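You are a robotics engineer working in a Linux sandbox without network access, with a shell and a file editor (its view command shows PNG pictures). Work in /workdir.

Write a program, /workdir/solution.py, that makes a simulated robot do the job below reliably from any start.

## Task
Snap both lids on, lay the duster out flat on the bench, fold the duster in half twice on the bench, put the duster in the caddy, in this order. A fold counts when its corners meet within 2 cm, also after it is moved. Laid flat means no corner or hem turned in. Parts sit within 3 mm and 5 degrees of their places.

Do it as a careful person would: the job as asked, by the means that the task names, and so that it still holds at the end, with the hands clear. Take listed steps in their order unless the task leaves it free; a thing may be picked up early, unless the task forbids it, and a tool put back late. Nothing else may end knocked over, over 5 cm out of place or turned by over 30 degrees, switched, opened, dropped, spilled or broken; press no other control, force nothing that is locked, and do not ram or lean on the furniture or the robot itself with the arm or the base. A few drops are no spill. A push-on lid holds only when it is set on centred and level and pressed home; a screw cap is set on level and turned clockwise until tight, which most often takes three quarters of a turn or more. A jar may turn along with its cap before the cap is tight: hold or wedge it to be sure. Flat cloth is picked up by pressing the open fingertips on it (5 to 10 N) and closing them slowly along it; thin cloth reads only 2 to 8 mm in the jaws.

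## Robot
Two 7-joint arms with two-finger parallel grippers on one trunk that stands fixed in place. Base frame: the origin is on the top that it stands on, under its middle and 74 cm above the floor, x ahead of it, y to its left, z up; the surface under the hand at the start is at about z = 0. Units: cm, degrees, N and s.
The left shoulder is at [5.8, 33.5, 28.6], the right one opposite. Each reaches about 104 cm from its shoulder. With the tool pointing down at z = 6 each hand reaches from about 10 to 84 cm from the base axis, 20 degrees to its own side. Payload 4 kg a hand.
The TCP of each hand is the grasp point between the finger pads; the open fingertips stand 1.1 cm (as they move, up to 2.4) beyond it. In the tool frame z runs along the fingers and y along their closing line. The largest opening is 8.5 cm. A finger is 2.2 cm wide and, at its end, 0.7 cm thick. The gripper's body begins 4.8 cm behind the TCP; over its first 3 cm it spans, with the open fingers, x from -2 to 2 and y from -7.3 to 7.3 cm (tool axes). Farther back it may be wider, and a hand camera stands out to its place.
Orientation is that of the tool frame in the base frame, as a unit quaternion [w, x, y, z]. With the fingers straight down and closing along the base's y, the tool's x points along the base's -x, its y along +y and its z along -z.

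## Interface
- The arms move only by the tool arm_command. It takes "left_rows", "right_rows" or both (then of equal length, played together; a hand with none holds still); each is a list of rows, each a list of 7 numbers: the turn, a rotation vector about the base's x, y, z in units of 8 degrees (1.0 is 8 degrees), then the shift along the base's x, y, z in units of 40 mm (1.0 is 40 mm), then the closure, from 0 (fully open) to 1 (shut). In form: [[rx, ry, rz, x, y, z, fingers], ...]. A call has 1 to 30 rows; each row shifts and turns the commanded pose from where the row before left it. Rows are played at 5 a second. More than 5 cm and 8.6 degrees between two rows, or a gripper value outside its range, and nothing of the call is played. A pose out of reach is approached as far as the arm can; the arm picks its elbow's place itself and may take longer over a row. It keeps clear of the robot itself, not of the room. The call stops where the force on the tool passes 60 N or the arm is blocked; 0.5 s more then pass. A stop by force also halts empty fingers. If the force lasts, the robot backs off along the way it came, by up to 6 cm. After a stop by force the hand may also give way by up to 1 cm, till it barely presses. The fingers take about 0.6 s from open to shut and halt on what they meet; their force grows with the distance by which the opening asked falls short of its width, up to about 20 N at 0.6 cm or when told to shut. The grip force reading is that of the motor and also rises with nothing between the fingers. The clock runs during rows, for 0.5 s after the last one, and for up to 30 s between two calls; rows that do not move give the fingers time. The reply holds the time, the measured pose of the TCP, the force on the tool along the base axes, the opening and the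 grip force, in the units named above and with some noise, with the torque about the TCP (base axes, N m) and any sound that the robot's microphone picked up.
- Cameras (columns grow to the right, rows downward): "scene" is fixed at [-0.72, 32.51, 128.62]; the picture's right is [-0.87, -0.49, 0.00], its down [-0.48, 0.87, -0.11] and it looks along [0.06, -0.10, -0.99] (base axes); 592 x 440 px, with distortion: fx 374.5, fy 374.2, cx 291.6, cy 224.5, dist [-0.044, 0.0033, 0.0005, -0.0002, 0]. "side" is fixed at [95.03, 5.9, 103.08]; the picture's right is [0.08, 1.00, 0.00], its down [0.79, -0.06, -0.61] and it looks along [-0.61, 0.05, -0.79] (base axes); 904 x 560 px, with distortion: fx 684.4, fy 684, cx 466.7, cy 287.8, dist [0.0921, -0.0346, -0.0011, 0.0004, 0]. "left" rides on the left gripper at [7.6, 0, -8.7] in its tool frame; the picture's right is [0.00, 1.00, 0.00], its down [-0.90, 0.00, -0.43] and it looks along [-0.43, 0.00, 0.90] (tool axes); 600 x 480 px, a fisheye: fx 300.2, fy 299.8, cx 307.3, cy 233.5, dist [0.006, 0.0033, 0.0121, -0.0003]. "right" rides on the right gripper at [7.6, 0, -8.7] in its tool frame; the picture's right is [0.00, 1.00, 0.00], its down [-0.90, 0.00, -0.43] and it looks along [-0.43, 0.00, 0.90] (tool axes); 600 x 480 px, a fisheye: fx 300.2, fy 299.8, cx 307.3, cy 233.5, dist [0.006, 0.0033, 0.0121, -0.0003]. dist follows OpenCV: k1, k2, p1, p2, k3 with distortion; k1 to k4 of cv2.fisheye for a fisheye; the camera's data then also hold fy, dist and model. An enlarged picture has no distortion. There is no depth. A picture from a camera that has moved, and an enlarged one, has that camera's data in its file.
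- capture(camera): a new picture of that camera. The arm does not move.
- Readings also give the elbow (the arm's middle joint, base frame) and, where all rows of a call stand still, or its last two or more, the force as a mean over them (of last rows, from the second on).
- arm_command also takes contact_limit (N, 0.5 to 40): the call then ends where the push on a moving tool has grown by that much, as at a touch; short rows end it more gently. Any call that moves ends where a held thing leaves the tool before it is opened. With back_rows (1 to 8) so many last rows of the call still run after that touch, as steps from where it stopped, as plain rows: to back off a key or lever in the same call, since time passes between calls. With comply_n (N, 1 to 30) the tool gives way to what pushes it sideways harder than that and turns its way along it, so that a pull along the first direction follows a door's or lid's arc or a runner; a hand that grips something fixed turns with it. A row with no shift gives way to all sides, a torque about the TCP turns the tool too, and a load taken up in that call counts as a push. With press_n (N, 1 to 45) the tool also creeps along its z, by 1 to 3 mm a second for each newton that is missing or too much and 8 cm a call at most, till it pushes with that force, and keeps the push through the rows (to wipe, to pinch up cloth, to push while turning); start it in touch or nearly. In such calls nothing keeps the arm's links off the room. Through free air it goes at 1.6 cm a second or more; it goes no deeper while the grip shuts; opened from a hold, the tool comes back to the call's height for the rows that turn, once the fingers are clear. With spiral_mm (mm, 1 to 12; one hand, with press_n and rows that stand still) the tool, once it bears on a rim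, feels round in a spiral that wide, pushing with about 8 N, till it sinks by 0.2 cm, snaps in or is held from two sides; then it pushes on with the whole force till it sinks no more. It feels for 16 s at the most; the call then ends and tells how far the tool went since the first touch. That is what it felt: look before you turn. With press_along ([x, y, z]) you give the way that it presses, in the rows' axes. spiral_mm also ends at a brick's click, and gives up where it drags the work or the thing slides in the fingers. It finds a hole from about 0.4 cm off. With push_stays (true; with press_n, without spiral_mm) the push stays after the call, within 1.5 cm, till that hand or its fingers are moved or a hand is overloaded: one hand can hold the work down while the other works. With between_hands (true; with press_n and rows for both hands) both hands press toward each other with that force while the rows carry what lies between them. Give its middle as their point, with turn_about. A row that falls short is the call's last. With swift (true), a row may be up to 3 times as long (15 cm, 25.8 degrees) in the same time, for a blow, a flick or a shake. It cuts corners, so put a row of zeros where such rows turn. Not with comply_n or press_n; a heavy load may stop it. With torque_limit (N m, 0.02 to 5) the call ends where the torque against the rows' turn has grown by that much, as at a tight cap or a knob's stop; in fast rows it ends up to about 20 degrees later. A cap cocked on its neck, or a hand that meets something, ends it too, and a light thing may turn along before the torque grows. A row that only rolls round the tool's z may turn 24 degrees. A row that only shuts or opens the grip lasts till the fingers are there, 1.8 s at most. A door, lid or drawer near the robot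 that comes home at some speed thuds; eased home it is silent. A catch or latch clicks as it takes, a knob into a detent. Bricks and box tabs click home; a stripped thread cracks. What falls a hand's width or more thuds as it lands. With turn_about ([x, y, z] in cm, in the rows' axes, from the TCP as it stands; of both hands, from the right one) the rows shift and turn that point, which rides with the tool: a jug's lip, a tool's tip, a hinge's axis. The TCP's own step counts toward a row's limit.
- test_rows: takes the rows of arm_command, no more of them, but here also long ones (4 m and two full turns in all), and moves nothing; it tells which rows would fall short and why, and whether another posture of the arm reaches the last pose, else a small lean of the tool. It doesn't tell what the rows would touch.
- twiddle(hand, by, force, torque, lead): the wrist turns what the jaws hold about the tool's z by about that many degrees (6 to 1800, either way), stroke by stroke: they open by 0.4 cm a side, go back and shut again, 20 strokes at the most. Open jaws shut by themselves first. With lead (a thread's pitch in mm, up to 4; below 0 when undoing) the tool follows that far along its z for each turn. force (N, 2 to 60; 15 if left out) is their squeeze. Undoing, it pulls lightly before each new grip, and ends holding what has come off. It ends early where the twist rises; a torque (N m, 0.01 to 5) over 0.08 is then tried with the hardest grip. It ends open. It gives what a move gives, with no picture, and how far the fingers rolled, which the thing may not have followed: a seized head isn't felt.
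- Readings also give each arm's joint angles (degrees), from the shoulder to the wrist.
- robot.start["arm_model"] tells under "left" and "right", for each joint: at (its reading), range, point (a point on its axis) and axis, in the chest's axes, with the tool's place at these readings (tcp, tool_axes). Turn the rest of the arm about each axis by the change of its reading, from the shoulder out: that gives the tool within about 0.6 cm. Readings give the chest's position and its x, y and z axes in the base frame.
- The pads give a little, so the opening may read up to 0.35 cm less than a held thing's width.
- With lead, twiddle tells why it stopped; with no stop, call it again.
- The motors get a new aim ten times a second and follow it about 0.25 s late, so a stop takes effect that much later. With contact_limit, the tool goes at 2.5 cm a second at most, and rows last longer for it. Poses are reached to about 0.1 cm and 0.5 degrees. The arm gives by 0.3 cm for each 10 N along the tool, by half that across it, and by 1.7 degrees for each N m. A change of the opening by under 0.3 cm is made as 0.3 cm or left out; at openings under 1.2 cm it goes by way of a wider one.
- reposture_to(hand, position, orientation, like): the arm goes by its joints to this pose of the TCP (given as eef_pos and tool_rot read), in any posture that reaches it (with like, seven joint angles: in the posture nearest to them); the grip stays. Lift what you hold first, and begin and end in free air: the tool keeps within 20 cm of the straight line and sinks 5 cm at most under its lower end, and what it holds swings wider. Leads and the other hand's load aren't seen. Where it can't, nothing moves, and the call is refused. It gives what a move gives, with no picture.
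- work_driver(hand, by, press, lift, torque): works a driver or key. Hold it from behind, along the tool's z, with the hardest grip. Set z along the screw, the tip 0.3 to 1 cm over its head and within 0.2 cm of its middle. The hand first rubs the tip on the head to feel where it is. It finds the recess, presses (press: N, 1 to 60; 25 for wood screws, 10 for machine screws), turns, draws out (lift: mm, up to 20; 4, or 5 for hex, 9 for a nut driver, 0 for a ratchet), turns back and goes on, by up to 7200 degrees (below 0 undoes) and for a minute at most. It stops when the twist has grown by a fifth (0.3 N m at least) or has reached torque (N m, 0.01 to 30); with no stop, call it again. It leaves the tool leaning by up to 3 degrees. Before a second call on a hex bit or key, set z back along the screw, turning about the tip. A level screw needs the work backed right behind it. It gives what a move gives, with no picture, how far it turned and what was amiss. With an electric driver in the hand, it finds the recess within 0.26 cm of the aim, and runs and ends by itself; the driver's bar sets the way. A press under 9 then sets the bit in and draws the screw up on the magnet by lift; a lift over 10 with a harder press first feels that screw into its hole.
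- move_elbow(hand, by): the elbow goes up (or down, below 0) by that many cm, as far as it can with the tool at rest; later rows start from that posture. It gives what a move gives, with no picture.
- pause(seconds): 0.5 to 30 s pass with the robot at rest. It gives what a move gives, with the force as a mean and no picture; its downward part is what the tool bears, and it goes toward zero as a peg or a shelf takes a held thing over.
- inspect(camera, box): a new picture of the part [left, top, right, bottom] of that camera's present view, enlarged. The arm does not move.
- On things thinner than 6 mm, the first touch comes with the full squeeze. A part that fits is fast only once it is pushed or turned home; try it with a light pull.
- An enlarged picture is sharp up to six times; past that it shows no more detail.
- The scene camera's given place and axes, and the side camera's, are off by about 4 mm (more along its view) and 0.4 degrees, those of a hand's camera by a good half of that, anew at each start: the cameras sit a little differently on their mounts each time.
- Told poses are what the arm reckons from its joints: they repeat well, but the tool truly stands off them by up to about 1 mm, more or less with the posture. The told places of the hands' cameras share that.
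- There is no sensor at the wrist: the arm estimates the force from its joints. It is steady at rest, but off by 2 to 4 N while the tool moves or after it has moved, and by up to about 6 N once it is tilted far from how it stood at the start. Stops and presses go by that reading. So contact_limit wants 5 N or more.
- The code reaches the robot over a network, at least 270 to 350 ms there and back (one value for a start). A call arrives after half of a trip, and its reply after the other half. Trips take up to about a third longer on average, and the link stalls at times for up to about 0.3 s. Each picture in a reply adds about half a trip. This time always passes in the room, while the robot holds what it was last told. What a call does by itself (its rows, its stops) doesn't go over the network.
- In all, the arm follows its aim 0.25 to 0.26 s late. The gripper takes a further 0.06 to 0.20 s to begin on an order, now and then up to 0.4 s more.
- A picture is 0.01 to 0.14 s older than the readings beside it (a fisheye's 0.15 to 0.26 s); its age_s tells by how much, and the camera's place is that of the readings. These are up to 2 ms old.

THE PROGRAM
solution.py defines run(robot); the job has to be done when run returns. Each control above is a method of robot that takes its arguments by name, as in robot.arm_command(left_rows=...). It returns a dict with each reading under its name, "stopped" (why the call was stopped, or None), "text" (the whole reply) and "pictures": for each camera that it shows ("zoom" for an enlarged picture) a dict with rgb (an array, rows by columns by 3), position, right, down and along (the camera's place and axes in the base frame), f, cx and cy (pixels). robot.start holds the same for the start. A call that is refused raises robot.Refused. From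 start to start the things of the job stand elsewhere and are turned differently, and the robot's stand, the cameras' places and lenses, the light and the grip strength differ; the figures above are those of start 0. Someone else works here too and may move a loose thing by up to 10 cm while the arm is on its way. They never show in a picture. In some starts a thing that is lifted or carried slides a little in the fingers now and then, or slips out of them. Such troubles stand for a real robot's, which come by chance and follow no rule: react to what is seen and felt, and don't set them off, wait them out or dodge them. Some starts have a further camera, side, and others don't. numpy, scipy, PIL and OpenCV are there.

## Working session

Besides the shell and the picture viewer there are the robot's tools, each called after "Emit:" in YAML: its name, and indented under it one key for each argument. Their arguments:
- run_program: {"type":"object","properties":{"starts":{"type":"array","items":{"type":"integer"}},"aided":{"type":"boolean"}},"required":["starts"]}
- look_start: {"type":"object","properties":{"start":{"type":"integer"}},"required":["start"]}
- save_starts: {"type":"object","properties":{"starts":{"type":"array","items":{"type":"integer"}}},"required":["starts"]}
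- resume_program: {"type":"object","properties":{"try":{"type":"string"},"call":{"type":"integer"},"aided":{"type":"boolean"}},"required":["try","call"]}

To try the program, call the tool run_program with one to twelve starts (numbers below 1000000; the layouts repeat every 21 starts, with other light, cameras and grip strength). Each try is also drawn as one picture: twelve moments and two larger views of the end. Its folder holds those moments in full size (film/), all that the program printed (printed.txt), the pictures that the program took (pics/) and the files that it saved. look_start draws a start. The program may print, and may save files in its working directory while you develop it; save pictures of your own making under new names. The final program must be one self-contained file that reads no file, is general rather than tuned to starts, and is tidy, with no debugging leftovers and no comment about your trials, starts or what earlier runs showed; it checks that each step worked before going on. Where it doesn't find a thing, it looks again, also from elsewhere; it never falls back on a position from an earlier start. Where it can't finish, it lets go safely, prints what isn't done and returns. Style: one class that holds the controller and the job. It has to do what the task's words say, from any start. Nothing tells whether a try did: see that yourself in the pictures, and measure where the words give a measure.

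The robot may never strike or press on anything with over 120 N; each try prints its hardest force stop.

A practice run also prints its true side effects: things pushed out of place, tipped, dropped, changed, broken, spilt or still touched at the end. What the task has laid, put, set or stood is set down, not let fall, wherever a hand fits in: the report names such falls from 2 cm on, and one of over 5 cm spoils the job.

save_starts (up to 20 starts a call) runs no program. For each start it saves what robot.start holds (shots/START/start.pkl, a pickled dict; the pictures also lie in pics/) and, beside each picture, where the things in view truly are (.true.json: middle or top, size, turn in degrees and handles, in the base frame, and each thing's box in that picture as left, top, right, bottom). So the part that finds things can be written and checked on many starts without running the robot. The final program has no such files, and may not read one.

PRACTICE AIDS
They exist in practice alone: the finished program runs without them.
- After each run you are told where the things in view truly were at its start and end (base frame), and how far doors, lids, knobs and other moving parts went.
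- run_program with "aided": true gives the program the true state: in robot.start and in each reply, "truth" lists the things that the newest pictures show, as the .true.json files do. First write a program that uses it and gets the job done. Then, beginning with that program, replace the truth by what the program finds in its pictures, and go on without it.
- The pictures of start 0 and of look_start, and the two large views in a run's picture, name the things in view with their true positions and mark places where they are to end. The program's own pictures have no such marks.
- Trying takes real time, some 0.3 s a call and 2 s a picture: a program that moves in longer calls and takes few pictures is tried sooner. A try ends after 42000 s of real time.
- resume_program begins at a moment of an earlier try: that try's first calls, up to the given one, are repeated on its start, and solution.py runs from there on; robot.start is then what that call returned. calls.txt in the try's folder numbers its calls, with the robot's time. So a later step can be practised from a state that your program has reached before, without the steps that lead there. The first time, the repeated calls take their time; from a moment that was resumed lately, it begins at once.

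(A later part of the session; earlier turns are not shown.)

```bash
cd /workdir; grep -n "GAPS fold1" runs/077_start76/log.txt | head -1; awk '/SIDES slid/{c++} c==1' runs/077_start76/log.txt | sed -n 1,22p | cut -c1-260; grep -n -B4 -A3 -E "^SLIP|no slide" runs/077_start73/log.txt | cut -c1-300
```

```text
181:GAPS fold1 along [ 2.7  2.8 -3.1 -2.5] across [-15.6 -15.2  15.7  15. ] z [0.8 0.8 0.9 1.6] top 1.7 max 1.2
SIDES slid [[26.2, 23.8], [25.9, -7.9], [57.4, -7.8], [57.7, 23.6]]
  . t=337.3 (608s) L [56.7, 21.7, 6.4] y-90 l28 F[-1, 0, 0] w8.51 g0.1 R [56.7, -6.0, 6.4] y-270 l28 F[1, -2, 0] w8.51 g0.1 
NOTE far [[57.6, 23.2], [57.4, -7.9]]
  . t=345.7 (622s) L [56.8, 21.3, 2.9] y-90 l28 F[-1, 1, 2] w0.18 g28.9 R [56.8, -6.0, 2.9] y-270 l28 F[-1, -1, 1] w0.18 g19.6 
  . t=347.2 (626s) L [56.8, 21.3, 2.9] y-90 l28 F[-1, 1, 3] w0.18 g29.3 R [56.8, -6.0, 2.9] y-270 l28 F[-1, -1, 1] w0.18 g19.1 
DUSTER shut own [[56.7, 23.1, 2.6], [27.7, 22.6, 1.3], [26.5, -8.2, 0.9], [56.6, -7.7, 2.4]] open 0.98 top 2.6 sides 29.0 30.8 30.1 30.8 diag 43.5 41.9
PINCH scoop 0 [0.18, 0.18] [0, 0]
  . t=352.3 (645s) L [40.0, 21.3, 13.9] y-90 l12 F[0, 1, -1] w0.18 g28.5 R [40.0, -6.0, 14.1] y-270 l15 F[0, -2, 0] w0.18 g18.6 
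DUSTER top own [[40.1, 23.0, 13.7], [27.7, 22.6, 1.3], [26.5, -8.2, 1.0], [40.1, -7.7, 13.7]] open 0.55 top 13.7 sides 17.5 30.8 18.6 30.7 diag 36.3 35.0
NOTE near [26.8 23.4] tab 1.9
NOTE near [26.6 -8. ] tab 1.6
  . t=358.1 (666s) L [29.4, 21.0, 5.5] y-90 l22 F[2, 0, -2] w0.18 g29.0 R [28.5, -6.1, 5.5] y-270 l28 F[2, -2, 1] w0.18 g19.2 
  . t=360.4 (674s) L [28.5, 20.8, 3.3] y-90 l21 F[3, -1, 6] w0.18 g28.7 R [27.3, -6.2, 3.2] y-270 l26 F[3, -2, 0] w0.18 g18.9 
DUSTER held own [[28.5, 22.5, 3.6], [27.0, 22.6, 1.3], [26.6, -8.2, 0.5], [27.5, -7.8, 2.7]] open 0.5 top 3.6 sides 2.7 30.8 2.4 30.3 diag 30.9 30.4
  . t=366.0 (688s) L [25.1, 21.3, 2.9] y-90 l13 F[-1, 1, 3] w4.48 g0.1 R [24.5, -6.2, 2.8] y-270 l9 F[0, -1, 1] w4.51 g0.0 
NOTE pat [3, 1] [[12.0, -6.0], [9.0, 0.0]]
  . t=368.5 (691s) L [24.9, 21.4, 9.6] y-90 l6 F[-1, 0, -1] w4.48 g0.2 R [24.4, -6.1, 9.8] y-270 l6 F[0, -2, 1] w4.51 g0.1 
DUSTER off own [[21.7, 22.9, 0.8], [21.6, 22.5, 0.8], [27.5, -8.4, 0.9], [26.9, -7.7, 1.6]] open 0.52 top 1.7 sides 0.4 31.5 1.2 31.0 diag 31.8 30.7
  . t=372.6 (693s) L [35.5, 7.9, 35.0] y-180 l0 F[1, 1, 0] w8.51 g0.1 R [38.0, -21.0, 26.2] y-270 l0 F[0, -2, 1] w8.51 g0.1 
GAPS fold1 along [ 2.7  2.8 -3.1 -2.5] across [-15.6 -15.2  15.7  15. ] z [0.8 0.8 0.9 1.6] top 1.7 max 1.2
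SIDES [32.  15.7 31.9 15.6]
CHECK 1 0.82
83-  . t=179.2 (239s) L [18.1, 25.8, 31.4] y-90 l36 F[0, -2, -1] w0.4 g2.8 R [16.7, 12.0, 31.8] y-258 l9 F[1, 0, -1] w0.29 g2.6 
84-  . t=181.4 (247s) L [18.1, 29.3, 31.4] y-90 l36 F[-1, -2, -2] w0.36 g1.6 R [16.7, 8.5, 31.7] y-258 l9 F[0, 0, 1] w0.0 g18.0 {'contact_limit': 5} stopped in row 9 (right hand): the held thing left the tool; the commanded pose is now the measured one
85-SPAN 13.5 20.5 [-0.9 -1.5 -1.6] [0.3 0.4 0.7]
86-  . t=188.1 (269s) L [49.7, 29.0, 3.0] y-90 l0 F[-1, 0, 8] w0.29 g22.1 R [49.5, 9.2, 2.7] y-270 l0 F[0, 0, 0] w0.0 g17.7 
87:SLIP ['left'] [False, False, False, False, False, False]
88-  . t=195.8 (296s) L [38.1, 27.9, 10.5] y-90 l0 F[0, 0, 0] w0.29 g21.6 R [38.1, -21.0, 26.0] y-270 l0 F[0, 0, 0] w8.52 g0.0 
89-  . t=197.0 (301s) L [38.1, 33.0, 3.7] y-90 l0 F[-1, -1, 0] w0.29 g21.9 R [38.1, -21.0, 26.0] y-270 l0 F[0, 0, 0] w8.52 g0.0 
90-  . t=199.7 (306s) L [38.1, 33.0, 3.6] y-90 l0 F[-1, 0, 0] w8.52 g0.0 R [38.1, -21.0, 26.0] y-270 l0 F[0, 0, 0] w8.52 g0.1 
--
214-  . t=454.8 (1011s) L [38.5, 19.2, 35.1] y-180 l0 F[-1, -1, -1] w8.52 g0.1 R [38.0, -21.1, 26.0] y-90 l0 F[0, 1, 0] w8.47 g0.0 
215-DUSTER look own [[56.3, 31.1, 0.2], [55.8, 5.5, 1.9], [28.2, 0.0, 0.3], [26.5, 29.3, 1.1]] open 0.89 top 2.1 sides 25.7 28.2 29.4 29.9 diag 41.9 37.8
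216-SHAPE 9 area 879 faults 1.13 3.05 misses 0 t 454.8
217-NOTE draw back
218:NOTE no slide [True, True, True, True, False, False]
219-  . t=456.9 (1013s) L [41.9, 16.5, 35.0] y-180 l0 F[-1, 0, -1] w8.52 g0.0 R [38.0, -21.0, 25.9] y-90 l0 F[0, -1, 0] w8.47 g0.1 
220-DUSTER look own [[56.3, 31.1, 0.2], [55.8, 5.5, 1.9], [28.2, 0.0, 0.3], [26.5, 29.3, 1.1]] open 0.89 top 2.1 sides 25.7 28.2 29.4 29.9 diag 41.9 37.8
221-SHAPE 10 area 878 faults 1.12 2.99 misses 0 t 456.9
--
229-  . t=476.6 (1055s) L [29.1, 28.6, 4.6] y-268 l10 F[7, 1, -1] w0.68 g6.8 R [52.7, 29.6, 3.8] y-88 l16 F[-7, 0, -1] w0.24 g21.9 OFF0.8 
230-DUSTER pinched own [[53.8, 31.1, 0.6], [55.9, 5.6, 2.0], [28.2, 0.0, 0.2], [27.9, 29.3, 1.6]] open 0.84 top 3.2 sides 25.6 28.3 29.3 26.0 diag 40.3 36.7
231-PINCH {'left': (10, 0.68, 6.8), 'right': (16, 0.24, 21.9)}
232-  . t=481.3 (1069s) L [21.1, 32.8, 31.5] y-270 l36 F[0, 0, 1] w0.0 g18.0 R [37.7, 15.6, 31.8] y-90 l0 F[1, -1, 1] w0.24 g21.7 stopped in row 19 (left hand): the held thing left the tool; the commanded pose is now the measured one
233:SLIP ['right'] [False, False, False, False, False, False]
234-  . t=486.9 (1082s) L [40.0, 45.0, 26.0] y-269 l0 F[-1, 0, 0] w8.47 g0.1 R [38.0, 5.1, 3.6] y-89 l0 F[0, 0, 1] w0.24 g21.9 
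235-  . t=489.5 (1087s) L [40.0, 45.0, 26.0] y-269 l0 F[0, 0, 0] w8.47 g0.0 R [38.0, 5.1, 3.5] y-89 l0 F[0, 0, 0] w8.52 g0.0 
236-REPOSTURE left [-29.3, 10.6, -11.4, 104.2, 2.1, 65.2, 106.0] clock: 493.3
--
306-  . t=628.7 (1442s) L [17.9, 32.9, 31.5] y-270 l36 F[-1, -2, -1] w0.29 g3.5 R [16.8, 5.1, 31.5] y-90 l0 F[0, 0, 0] w0.32 g2.0 
307-  . t=630.7 (1448s) L [17.9, 35.8, 31.6] y-270 l36 F[0, 0, -1] w0.29 g2.5 R [16.8, 2.3, 31.5] y-90 l0 F[0, 0, 0] w0.0 g17.8 {'contact_limit': 5} stopped in row 7 (right hand): the held thing left the tool; the commanded pose is now the measured one
308-SPAN 27.7 33.4 [-0.2 -0.3 -0.6] [ 0.4 -0.5  0.3]
309-  . t=636.9 (1463s) L [49.5, 36.2, 2.7] y-270 l0 F[-1, 0, 1] w0.32 g3.1 R [49.6, 3.5, 2.6] y-90 l0 F[-1, -1, 0] w0.0 g18.0 
310:SLIP ['left'] [False, False, False, False, False, False]
311-  . t=644.5 (1482s) L [38.1, 27.9, 10.5] y-270 l0 F[-1, -1, -1] w0.29 g3.1 R [38.0, -21.0, 26.0] y-90 l0 F[0, -1, 0] w8.52 g0.1 
312-  . t=645.9 (1487s) L [38.1, 33.0, 3.6] y-270 l0 F[0, -1, 0] w0.29 g2.4 R [38.0, -21.0, 26.1] y-90 l0 F[-1, -1, 0] w8.52 g0.0 
313-  . t=648.7 (1490s) L [38.2, 33.0, 3.6] y-270 l0 F[0, -1, 0] w8.52 g0.0 R [38.0, -21.0, 26.1] y-90 l0 F[-1, -1, 0] w8.52 g0.2 
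```

```bash
cd /workdir && ls && ls src && cat mk.sh fin.sh && wc -l src/*.py && cat src/head.py
```

```text
__pycache__
an1.py
base.py
e1.py
e2.py
e3.py
f4.sh
f6.sh
fake.py
fe.py
fin.sh
fl.sh
fs.py
ld.py
lg.sh
ll.py
ls.py
mk.sh
mont.py
ms.py
o10.py
o11.py
o12.py
o13.py
o14.py
o15.py
o16.py
o17.py
o18.py
o19.py
o20.py
o21.py
o4.py
o5.py
o5t.py
o6.py
o7.py
o8.py
o9.py
off1.py
off2.py
off3.py
pics
pm.py
runs
shots
sm.sh
solution.py
src
src_069
src_072
src_old1
src_old2
st.py
start0
summ.py
t.py
t2.py
v
vw.py
caddy.py
cloth.py
dev.py
edge.py
end.py
head.py
lids.py
motion.py
old
shape.py
top.py
y1.py
y10.py
y11.py
y2.py
y3.py
y4.py
y5.py
y6.py
y7.py
y8.py
y9.py
#!/bin/bash
# dev build
cd /workdir/src; cat head.py shape.py caddy.py motion.py dev.py cloth.py lids.py edge.py top.py "${1:-end.py}" | sed 's/self.robot.capture(camera=hand)/self.capture(camera=hand)/' > ../solution.py; python3 -m py_compile ../solution.py; date
#!/bin/bash
# final build
cd /workdir/src; cat head.py shape.py caddy.py motion.py cloth.py lids.py edge.py top.py end.py | grep -v '#DEV' > ../solution.py; python3 -m py_compile ../solution.py; date
   137 src/caddy.py
   198 src/cloth.py
   110 src/dev.py
   392 src/edge.py
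     4 src/end.py
   171 src/head.py
   212 src/lids.py
   266 src/motion.py
   209 src/shape.py
    53 src/top.py
    23 src/y1.py
    37 src/y10.py
    10 src/y11.py
    50 src/y2.py
    48 src/y3.py
    46 src/y4.py
    38 src/y5.py
    37 src/y6.py
    38 src/y7.py
    16 src/y8.py
    12 src/y9.py
  2107 total
"""Two-armed job: snap both tin lids on, spread the duster, fold it twice and put it in the caddy.

Units are cm, degrees and N; places are in the robot's base frame.
"""
import itertools
import re

import cv2
import numpy as np
from scipy import ndimage, optimize
from scipy.spatial.transform import Rotation

STEPS = ('snap both lids on', 'lay the duster out flat', 'fold it in half', 'fold it in half again', 'put it in the caddy')
HANDS = ('left', 'right')
SIGN = {'left': 1, 'right': -1}
TOOL_DOWN = Rotation.from_matrix(np.diag([-1.0, 1.0, -1.0]))
UPPER_ARM, FOREARM, HAND_LENGTH = 42.1, 31.4, 30.95
SHOULDER_AHEAD, SHOULDER_ASIDE = 6.0, 33.0
WRIST_GAP, CAMERA_GAP, ARM_GAP = 18.3, 17.6, 12.0
ELBOW_RADIUS, TRUNK_RADIUS = 3.5, 6.7
FULL_OPENING = 8.53
# Balls that enclose a hand: toward its camera, along the closing line, behind the TCP, radius.
HAND_BALLS = np.array([[7.6, 0, 9.5, 2.3], [-4.7, 0, 10, 2.6], [0, 5.3, 6, 2.0], [0, -5.3, 6, 2.0],
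                       [5.5, 2.5, 18, 3.0], [5.5, -2.5, 18, 3.0], [0, 0, HAND_LENGTH, 7.5]])


def unit(vector):
    return np.asarray(vector, float) / max(np.linalg.norm(vector), 1e-9)


def heading(degrees):
    return np.array([np.cos(np.radians(degrees)), np.sin(np.radians(degrees))])


def bearing(vector):
    return np.degrees(np.arctan2(vector[1], vector[0]))


def wrap(degrees, period=360.0):
    return (degrees + period / 2) % period - period / 2


def left_of(vector):
    return np.array([-vector[1], vector[0]])


def distance(a, b):
    return float(np.linalg.norm(np.subtract(a, b)))


def tip_depth(opening):
    """How far the fingertips stand beyond the TCP at this opening."""
    return np.sqrt(5.715 ** 2 - (opening / 2 - 0.6) ** 2) - 3.305


def tool_rotation(yaw, lean):
    """Fingers down, turned by yaw; lean (degrees, a level vector) tips the wrist that way."""
    tip = Rotation.from_rotvec([-lean[1], lean[0], 0.0], degrees=True)
    return tip * Rotation.from_euler('z', yaw, degrees=True) * TOOL_DOWN


def up_of(lean):
    """A hand's axis, from the fingertips toward the wrist, at a lean or at each of many."""
    lean = np.radians(lean)
    tilt = np.linalg.norm(lean, axis=-1, keepdims=True)
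    return np.concatenate([lean * np.sinc(tilt / np.pi), np.cos(tilt)], -1)


def wrist_of(aim):
    return aim[..., :3] + HAND_LENGTH * up_of(aim[..., 4:6])


def tilt_of(aim):
    return aim[4:6] @ heading(aim[3])


def middle_of(points):
    return np.mean(list(points), axis=0)


def tip_aims(xy, height, yaw, opening, tilts, pitches):
    """Aims that hold the fingertips at a place, tilted about their closing line and pitched along it."""
    lean = np.outer(tilts, heading(yaw)) + np.outer(pitches, heading(yaw + 90))
    up, depth = up_of(lean), tip_depth(opening)
    heel = 1.1 * np.abs(np.sin(np.radians(tilts))) + (0.75 + opening / 2) * np.abs(np.sin(np.radians(pitches)))
    return np.column_stack([xy + up[:, :2] * (depth - 0.5), height + depth * up[:, 2] + heel,
                            np.full(len(lean), yaw), lean, np.full(len(lean), opening)])


def hand_balls(aims):
    """The middles of the balls that enclose a hand, at each of these aims."""
    up = up_of(aims[:, 4:6])
    closing = np.cross(up, np.column_stack([*heading(aims[:, 3]), np.zeros(len(aims))]))
    closing /= np.linalg.norm(closing, axis=1, keepdims=True)
    return aims[:, None, :3] + HAND_BALLS[:, :3] @ np.stack([np.cross(up, closing), closing, up], 1)


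def arm_chain(model, angles):
    """An arm at these joint angles, from the chest: its joints' axes and places, and its tool's place and rotation."""
    turn, shift, axes, points = np.eye(3), np.zeros(3), [], []
    for axis, point, angle in zip(model['axis'], model['point'], np.radians(np.subtract(angles, model['at']))):
        axes.append(turn @ unit(axis))
        points.append(turn @ point + shift)
        step = cv2.Rodrigues(angle * axes[-1])[0]
        turn, shift = step @ turn, step @ (shift - points[-1]) + points[-1]
    return np.array(axes), np.array(points), turn @ model['tcp'] + shift, Rotation.from_matrix(turn @ np.transpose(model['tool_axes']))


def row_between(aim, goal):
    turn = tool_rotation(goal[3], goal[4:6]) * tool_rotation(aim[3], aim[4:6]).inv()
    row = [*(turn.as_rotvec(degrees=True) / 8), *((goal[:3] - aim[:3]) / 4), np.clip(1 - goal[6] / FULL_OPENING, 0, 1)]
    return [float(value) for value in row]


def project(picture, points):
    """Pixels at which points of the base frame show in a picture."""
    offset = np.asarray(points, float) - picture['position']
    x, y, z = offset @ picture['right'], offset @ picture['down'], offset @ picture['along']
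    k = picture.get('dist')
    if picture.get('model') == 'fisheye':
        radius = np.hypot(x, y) + 1e-12
        angle = np.arctan2(radius, z)
        scale = angle * np.polyval([k[3], k[2], k[1], k[0], 1.0], angle ** 2) / radius
        u, v = x * scale, y * scale
    else:
        u, v = x / np.maximum(z, 1e-3), y / np.maximum(z, 1e-3)
        if k is not None:
            r2 = np.minimum(u * u + v * v, 2.0)
            scale = np.polyval([k[4], k[1], k[0], 1.0], r2)
            u, v = (u * scale + 2 * k[2] * u * v + k[3] * (r2 + 2 * u * u),
                    v * scale + k[2] * (r2 + 2 * v * v) + 2 * k[3] * u * v)
    return np.stack([picture['cx'] + picture['f'] * u, picture['cy'] + picture.get('fy', picture['f']) * v], -1)


def sample(picture, points):
    """Colours of a picture at a grid of points, and which of the points it shows."""
    pixels = project(picture, points).astype(np.float32)
    rows, columns = picture['rgb'].shape[:2]
    shown = (pixels[..., 0] > 1) & (pixels[..., 0] < columns - 2) & (pixels[..., 1] > 1) & (pixels[..., 1] < rows - 2)
    colours = cv2.remap(picture['rgb'].astype(np.float32), pixels[..., 0], pixels[..., 1], cv2.INTER_LINEAR)
    return colours, shown


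def axes_of(picture):
    return np.array([picture['right'], picture['down'], picture['along']])


def mount_error(picture, aim):
    """How far a hand's camera sits from its told place, along its own axes, by where it shows the pads' dark edges."""
    edges = np.vstack([np.linspace([0.9, 0.0, 0.0], [-0.9, 0.0, 0.0], 12), np.linspace([-1.1, 0.0, -0.3], [-1.1, 0.0, -2.0], 12)])
    sides = [(edges + [0.0, aim[6] / 2 + inside, tip_depth(aim[6])]) * [1, sign, 1] for inside in (0.07, -0.07) for sign in (-1, 1)]
    points, error = aim[:3] + tool_rotation(aim[3], aim[4:6]).apply(np.vstack(sides)), np.zeros(3)
    for step in (0.08, 0.02):
        errors = error + step * (np.indices((21, 21, 21)).reshape(3, -1).T - 10) * [1.0, 1.0, 1.6]
        colours, _ = sample(picture, points - (errors @ axes_of(picture))[:, None])
        on_pad, off_pad = np.split(np.log(colours[..., 0] + 10), 2, axis=1)
        contrast = np.clip(off_pad - on_pad, -0.2, 0.8).mean(axis=1)
        error = errors[np.argmax(contrast)]
    return error * (contrast.max() > 0.25)


def yellowness(colours):
    logs = np.log(colours + 4.0)
    return 2 * logs[..., 1] - logs[..., 0] - logs[..., 2]


def top_view(picture, low, high, height, step):
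    """The picture redrawn from above on the level plane at this height; rows run along x."""
    x, y = np.meshgrid(np.arange(low[0], high[0], step), np.arange(low[1], high[1], step), indexing='ij')
    return sample(picture, np.stack([x, y, np.full_like(x, height)], -1))
```

```bash
cd /workdir && cat src/shape.py
```

```text
SIDE = 31.2
LAYER = 0.12
PINCH = 4.6
GATHERED = 1.3
SCOOP_PITCH, OVERHANG, INSET, TAB = 28.0, 1.3, 1.9, 2.4
CELL = 0.15
WORK_LOW, WORK_HIGH = np.array([8.0, -62.0]), np.array([66.0, 62.0])


def cloth_mask(picture, height):
    """The largest yellow patch on the bench as a top-view mask, and whether all of it is in view."""
    colours, shown = top_view(picture, WORK_LOW, WORK_HIGH, height, CELL)
    colours = cv2.GaussianBlur(colours, (0, 0), 0.7)
    yellow = yellowness(colours)
    warm = shown & (colours[..., 0] > 1.25 * colours[..., 2]) & (colours[..., 0] > 50) & (np.abs(yellow - 0.1) < 0.2)
    wood = np.median(yellow[warm]) if warm.any() else 0.1
    mask = ndimage.binary_opening((yellow > wood + 0.17) & shown & (colours[..., 0] > 35), iterations=1)
    labels, count = ndimage.label(ndimage.binary_closing(mask, iterations=3))
    if count == 0:
        return None, False
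    mask = ndimage.binary_fill_holes(labels == 1 + np.argmax(np.bincount(labels.ravel())[1:]))
    if mask.sum() * CELL ** 2 < 50:
        return None, False
    rim = ndimage.binary_dilation(mask, iterations=5) & ~mask
    hidden = ~shown | (colours[..., 0] < 0.3 * np.median(colours[..., 0][mask]))
    return mask, (rim & hidden).sum() < 0.03 * rim.sum()


def outline_of(mask, spacing=0.25):
    """The edge of a mask as evenly spaced points, anticlockwise seen from above."""
    contour = max(cv2.findContours(mask.astype(np.uint8), cv2.RETR_EXTERNAL, cv2.CHAIN_APPROX_NONE)[0], key=len)
    points = ndimage.gaussian_filter1d(contour[:, 0, ::-1] * CELL + WORK_LOW, 1.5, axis=0, mode='wrap')
    if cv2.contourArea(points.astype(np.float32), oriented=True) < 0:
        points = points[::-1]
    closed = np.vstack([points, points[:1]])
    along = np.r_[0, np.cumsum(np.linalg.norm(np.diff(closed, axis=0), axis=1))]
    marks = np.arange(0, along[-1], spacing)
    return np.stack([np.interp(marks, along, closed[:, axis]) for axis in (0, 1)], -1)


def area_of(outline):
    return cv2.contourArea(outline.astype(np.float32))


def tips_of(outline, reach=14):
    """The outline's convex corners, each with its place, its angle and the way into the cloth."""
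    ahead, behind = np.roll(outline, -reach, 0) - outline, np.roll(outline, reach, 0) - outline
    angles = (bearing(behind.T) - bearing(ahead.T)) % 360
    tips = []
    for index in np.flatnonzero((angles == ndimage.minimum_filter1d(angles, 17, mode='wrap')) & (angles < 150)):
        inward = heading(bearing(ahead[index]) + angles[index] / 2)
        tips.append({'index': index, 'point': outline[index], 'angle': angles[index], 'inward': inward})
    return tips


def whole_edges(outline, tips, corner):
    """Pairs of tips that may lie on one hem, each after its doubt; corner is a tip known to be the cloth's own."""
    pairs = []
    for first, second in itertools.permutations(tips, 2):
        steps = (second['index'] - first['index']) % len(outline)
        length = distance(first['point'], second['point'])
        if not 0.55 * SIDE < length < 1.25 * SIDE or steps > len(outline) / 2:
            continue
        stretch = np.roll(outline, -first['index'], 0)[:steps] - first['point']
        bow = stretch @ left_of(unit(second['point'] - first['point']))
        doubt = (max(0.0, SIDE - 1.0 - length) / 2.5 + max(0.0, length - SIDE - 0.7) / 1.0
                 + max(0.0, -bow.min() - 0.4) / 0.8 + max(0.0, bow.max() - 1.0) / 2.0)
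        for tip in (first, second):
            if corner and tip['index'] == corner['index']:
                doubt -= 1.0
            else:
                doubt += max(0.0, tip['angle'] - 98) / 15 + max(0.0, 80 - tip['angle']) / 25
        pairs.append((doubt, first, second, length))
    # A short side next to one of full length has a hem turned in at its end.
    sound = {tip['index'] for doubt, *ends, length in pairs if doubt < 0.6 and length > SIDE - 1.0 for tip in ends}
    return [(doubt + 2.0 * (length < SIDE - 2.0 and any(tip['index'] in sound for tip in ends)), *ends) for doubt, *ends, length in pairs]


def nearly_flat(outline):
    return area_of(outline) > 0.93 * SIDE ** 2 and np.abs(side_lengths(fit_quad(outline)) - SIDE).max() < 2.0


def front_hem(outline, laid):
    """The two ends, anticlockwise, of a hem that faces about +x; or None.

    Unless the duster is nearly flat, that has to be a clean side which hung lowest as it was laid.
    """
    pairs = [(doubt, first['point'], second['point']) for doubt, first, second in whole_edges(outline, tips_of(outline), None)
             if doubt < 1.5 and abs(bearing(second['point'] - first['point']) - 90) < 30]
    if pairs and laid and laid['way'][0] < -0.5:
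        return min(pairs, key=lambda pair: pair[0])[1:]
    quad = fit_quad(outline)
    return max(zip(quad, np.roll(quad, -1, 0)), key=lambda ends: ends[1][1] - ends[0][1]) if nearly_flat(outline) else None


def straight_run(outline, index, sense):
    """For how many points the outline runs straight on from an index, anticlockwise (sense 1) or clockwise."""
    points = outline[(index + sense * np.arange(min(4 * int(SIDE), len(outline) // 2))) % len(outline)]
    for count in range(16, len(points)):
        off = (points[4:count] - points[4]) @ left_of(unit(points[count] - points[4]))
        if (sense * off).min() < -0.7 or (sense * off).max() > 1.1:
            return count - 6
    return len(points) - 1


def trailing_tip(outline, laid):
    """The tip that came down first as the duster was laid, which is one of its own corners."""
    return min(tips_of(outline), key=lambda tip: tip['point'] @ laid['way'] + 0.04 * abs(tip['angle'] - 85), default=None)


def hold_points(outline, laid):
    """Pairs of points to hang the duster from, anticlockwise along its outline, the most promising first.

    Best are the two ends of a hem. Next best is a corner with a point far along one of its hems.
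    The side by which it was last held is left out: it may be a fold that only looks like a hem.
    """
    tips = tips_of(outline)
    tail = trailing_tip(outline, laid) if laid else None
    if laid:
        head = (outline @ laid['way']).max()
        held = lambda tip: tip['point'] @ laid['way'] > head - (7.0 if laid['hands'] == 2 else 4.0)
    pairs = []
    for doubt, first, second in whole_edges(outline, tips, tail):
        count = held(first) + held(second) if laid else 0
        if count < (laid['hands'] if laid else 1):
            pairs.append((doubt + 1.0 * count + 1.5 * (not laid), first['point'], second['point']))
    for sense in (1, -1) if tail else ():
        run = straight_run(outline, tail['index'], sense)
        far = outline[(tail['index'] + sense * max(run - 4, 72)) % len(outline)]
        pairs.append((5.0 - run / 60, *(tail['point'], far)[::sense]))
    return [pair[1:] for pair in sorted(pairs, key=lambda pair: pair[0]) if pair[0] < (5.0 if tail else 3.0)]


def drag_tips(outline, laid, misses):
    """Tips to drag the duster by, the likeliest corner first; each miss moves on to the next."""
    tail = trailing_tip(outline, laid) if laid else None
    tips = sorted(tips_of(outline), key=lambda tip: abs(tip['angle'] - 65) - 100 * (tail is not None and tip['index'] == tail['index']))
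    middle = outline.mean(axis=0)
    tips += [{'point': point, 'inward': unit(middle - point)} for point in outline[::len(outline) // 8]]
    return tips[misses % len(tips):] + tips[:misses % len(tips)]


def pinch_spot(outline, point, yaw, opening, caution):
    """The place nearest to a point of the outline where fingers turned by yaw find enough cloth between them."""
    axes, step = np.array([heading(yaw), heading(yaw + 90)]), 0.1
    patch = np.zeros((241, 241), np.uint8)
    cv2.fillPoly(patch, [np.round((outline - point) @ axes.T / step + 120).astype(np.int32)], 1)
    cover = cv2.blur(patch.astype(np.float32), (int((2.9 + 2 * caution) / step) | 1, int((opening + 1.5 + caution) / step) | 1))
    across, along = (np.indices(patch.shape) - 120) * step
    cost = np.hypot(along, across) + 7.5 * (1 - cover) + 20 * np.maximum(0, 0.6 - cover)
    best = np.unravel_index(np.argmin(cost), cost.shape)
    return point + np.array([along[best], across[best]]) @ axes


def fit_quad(outline):
    """The four corners, anticlockwise, of the straight-sided figure that fits an outline best."""
    quad = cv2.boxPoints(cv2.minAreaRect(outline.astype(np.float32))).astype(float)
    if cv2.contourArea(quad.astype(np.float32), oriented=True) < 0:
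        quad = quad[::-1]
    for band in (2.5, 1.0):
        lines = []
        for start, end in zip(quad, np.roll(quad, -1, 0)):
            way = unit(end - start)
            along, off = (outline - start) @ way, (outline - start) @ left_of(way)
            near = (np.abs(off) < band) & (np.abs(along / distance(start, end) - 0.5) < 0.38)
            if near.sum() < 8:
                return quad
            line = cv2.fitLine(outline[near].astype(np.float32), cv2.DIST_HUBER, 0.15, 0.01, 0.01).ravel()
            normal = left_of(line[:2])
            lines.append([*normal, normal @ line[2:]])
        lines = np.array(lines, float)
        quad = np.array([np.linalg.lstsq(lines[[k - 1, k], :2], lines[[k - 1, k], 2], rcond=None)[0] for k in range(4)])
    return quad


def side_lengths(quad):
    return np.linalg.norm(np.roll(quad, -1, 0) - quad, axis=1)


def corner_faults(outline, quad):
    return np.linalg.norm(outline[:, None] - quad, axis=2).min(axis=0)


def flat_faults(outline):
    """How far an outline falls short of the spread square: at its worst corner, and along its hems."""
    quad = fit_quad(outline)
    dent = max(cv2.pointPolygonTest(quad.astype(np.float32), (float(x), float(y)), True) for x, y in outline)
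    return corner_faults(outline, quad).max(), max(dent, np.abs(side_lengths(quad) - SIDE).max())


def fold_fault(outline, layers):
    """How far the worst side of an outline is from that of the duster folded in so many layers.

    A long side counts most: it shows corners that miss each other, a short one only a round crease.
    """
    excess = np.sort(side_lengths(fit_quad(outline))) - SIDE / 2 * np.array([1, 1, 4 / layers, 4 / layers])
    return max(excess.max(), -0.55 * excess.min())


def corner_of(mask, guess, outward):
    """The corner of a squarely lying cloth that is near a guess and points outward (the signs of x and y); or the guess."""
    offsets = (guess - np.argwhere(mask) * CELL - WORK_LOW) * outward
    offsets = offsets[(np.abs(offsets - 2.0) < 5.5).all(1)]
    found = []
    for axis in (0, 1):
        edges = [offsets[np.abs(offsets[:, 1 - axis] - across) < 0.3, axis].min(initial=9.0) for across in (1.5, 2.2, 2.9, 3.6, 4.3)]
        found.append(np.median(edges) + 0.1)
    return guess - outward * np.where(np.abs(found) < 3.0, found, 0.0)
```

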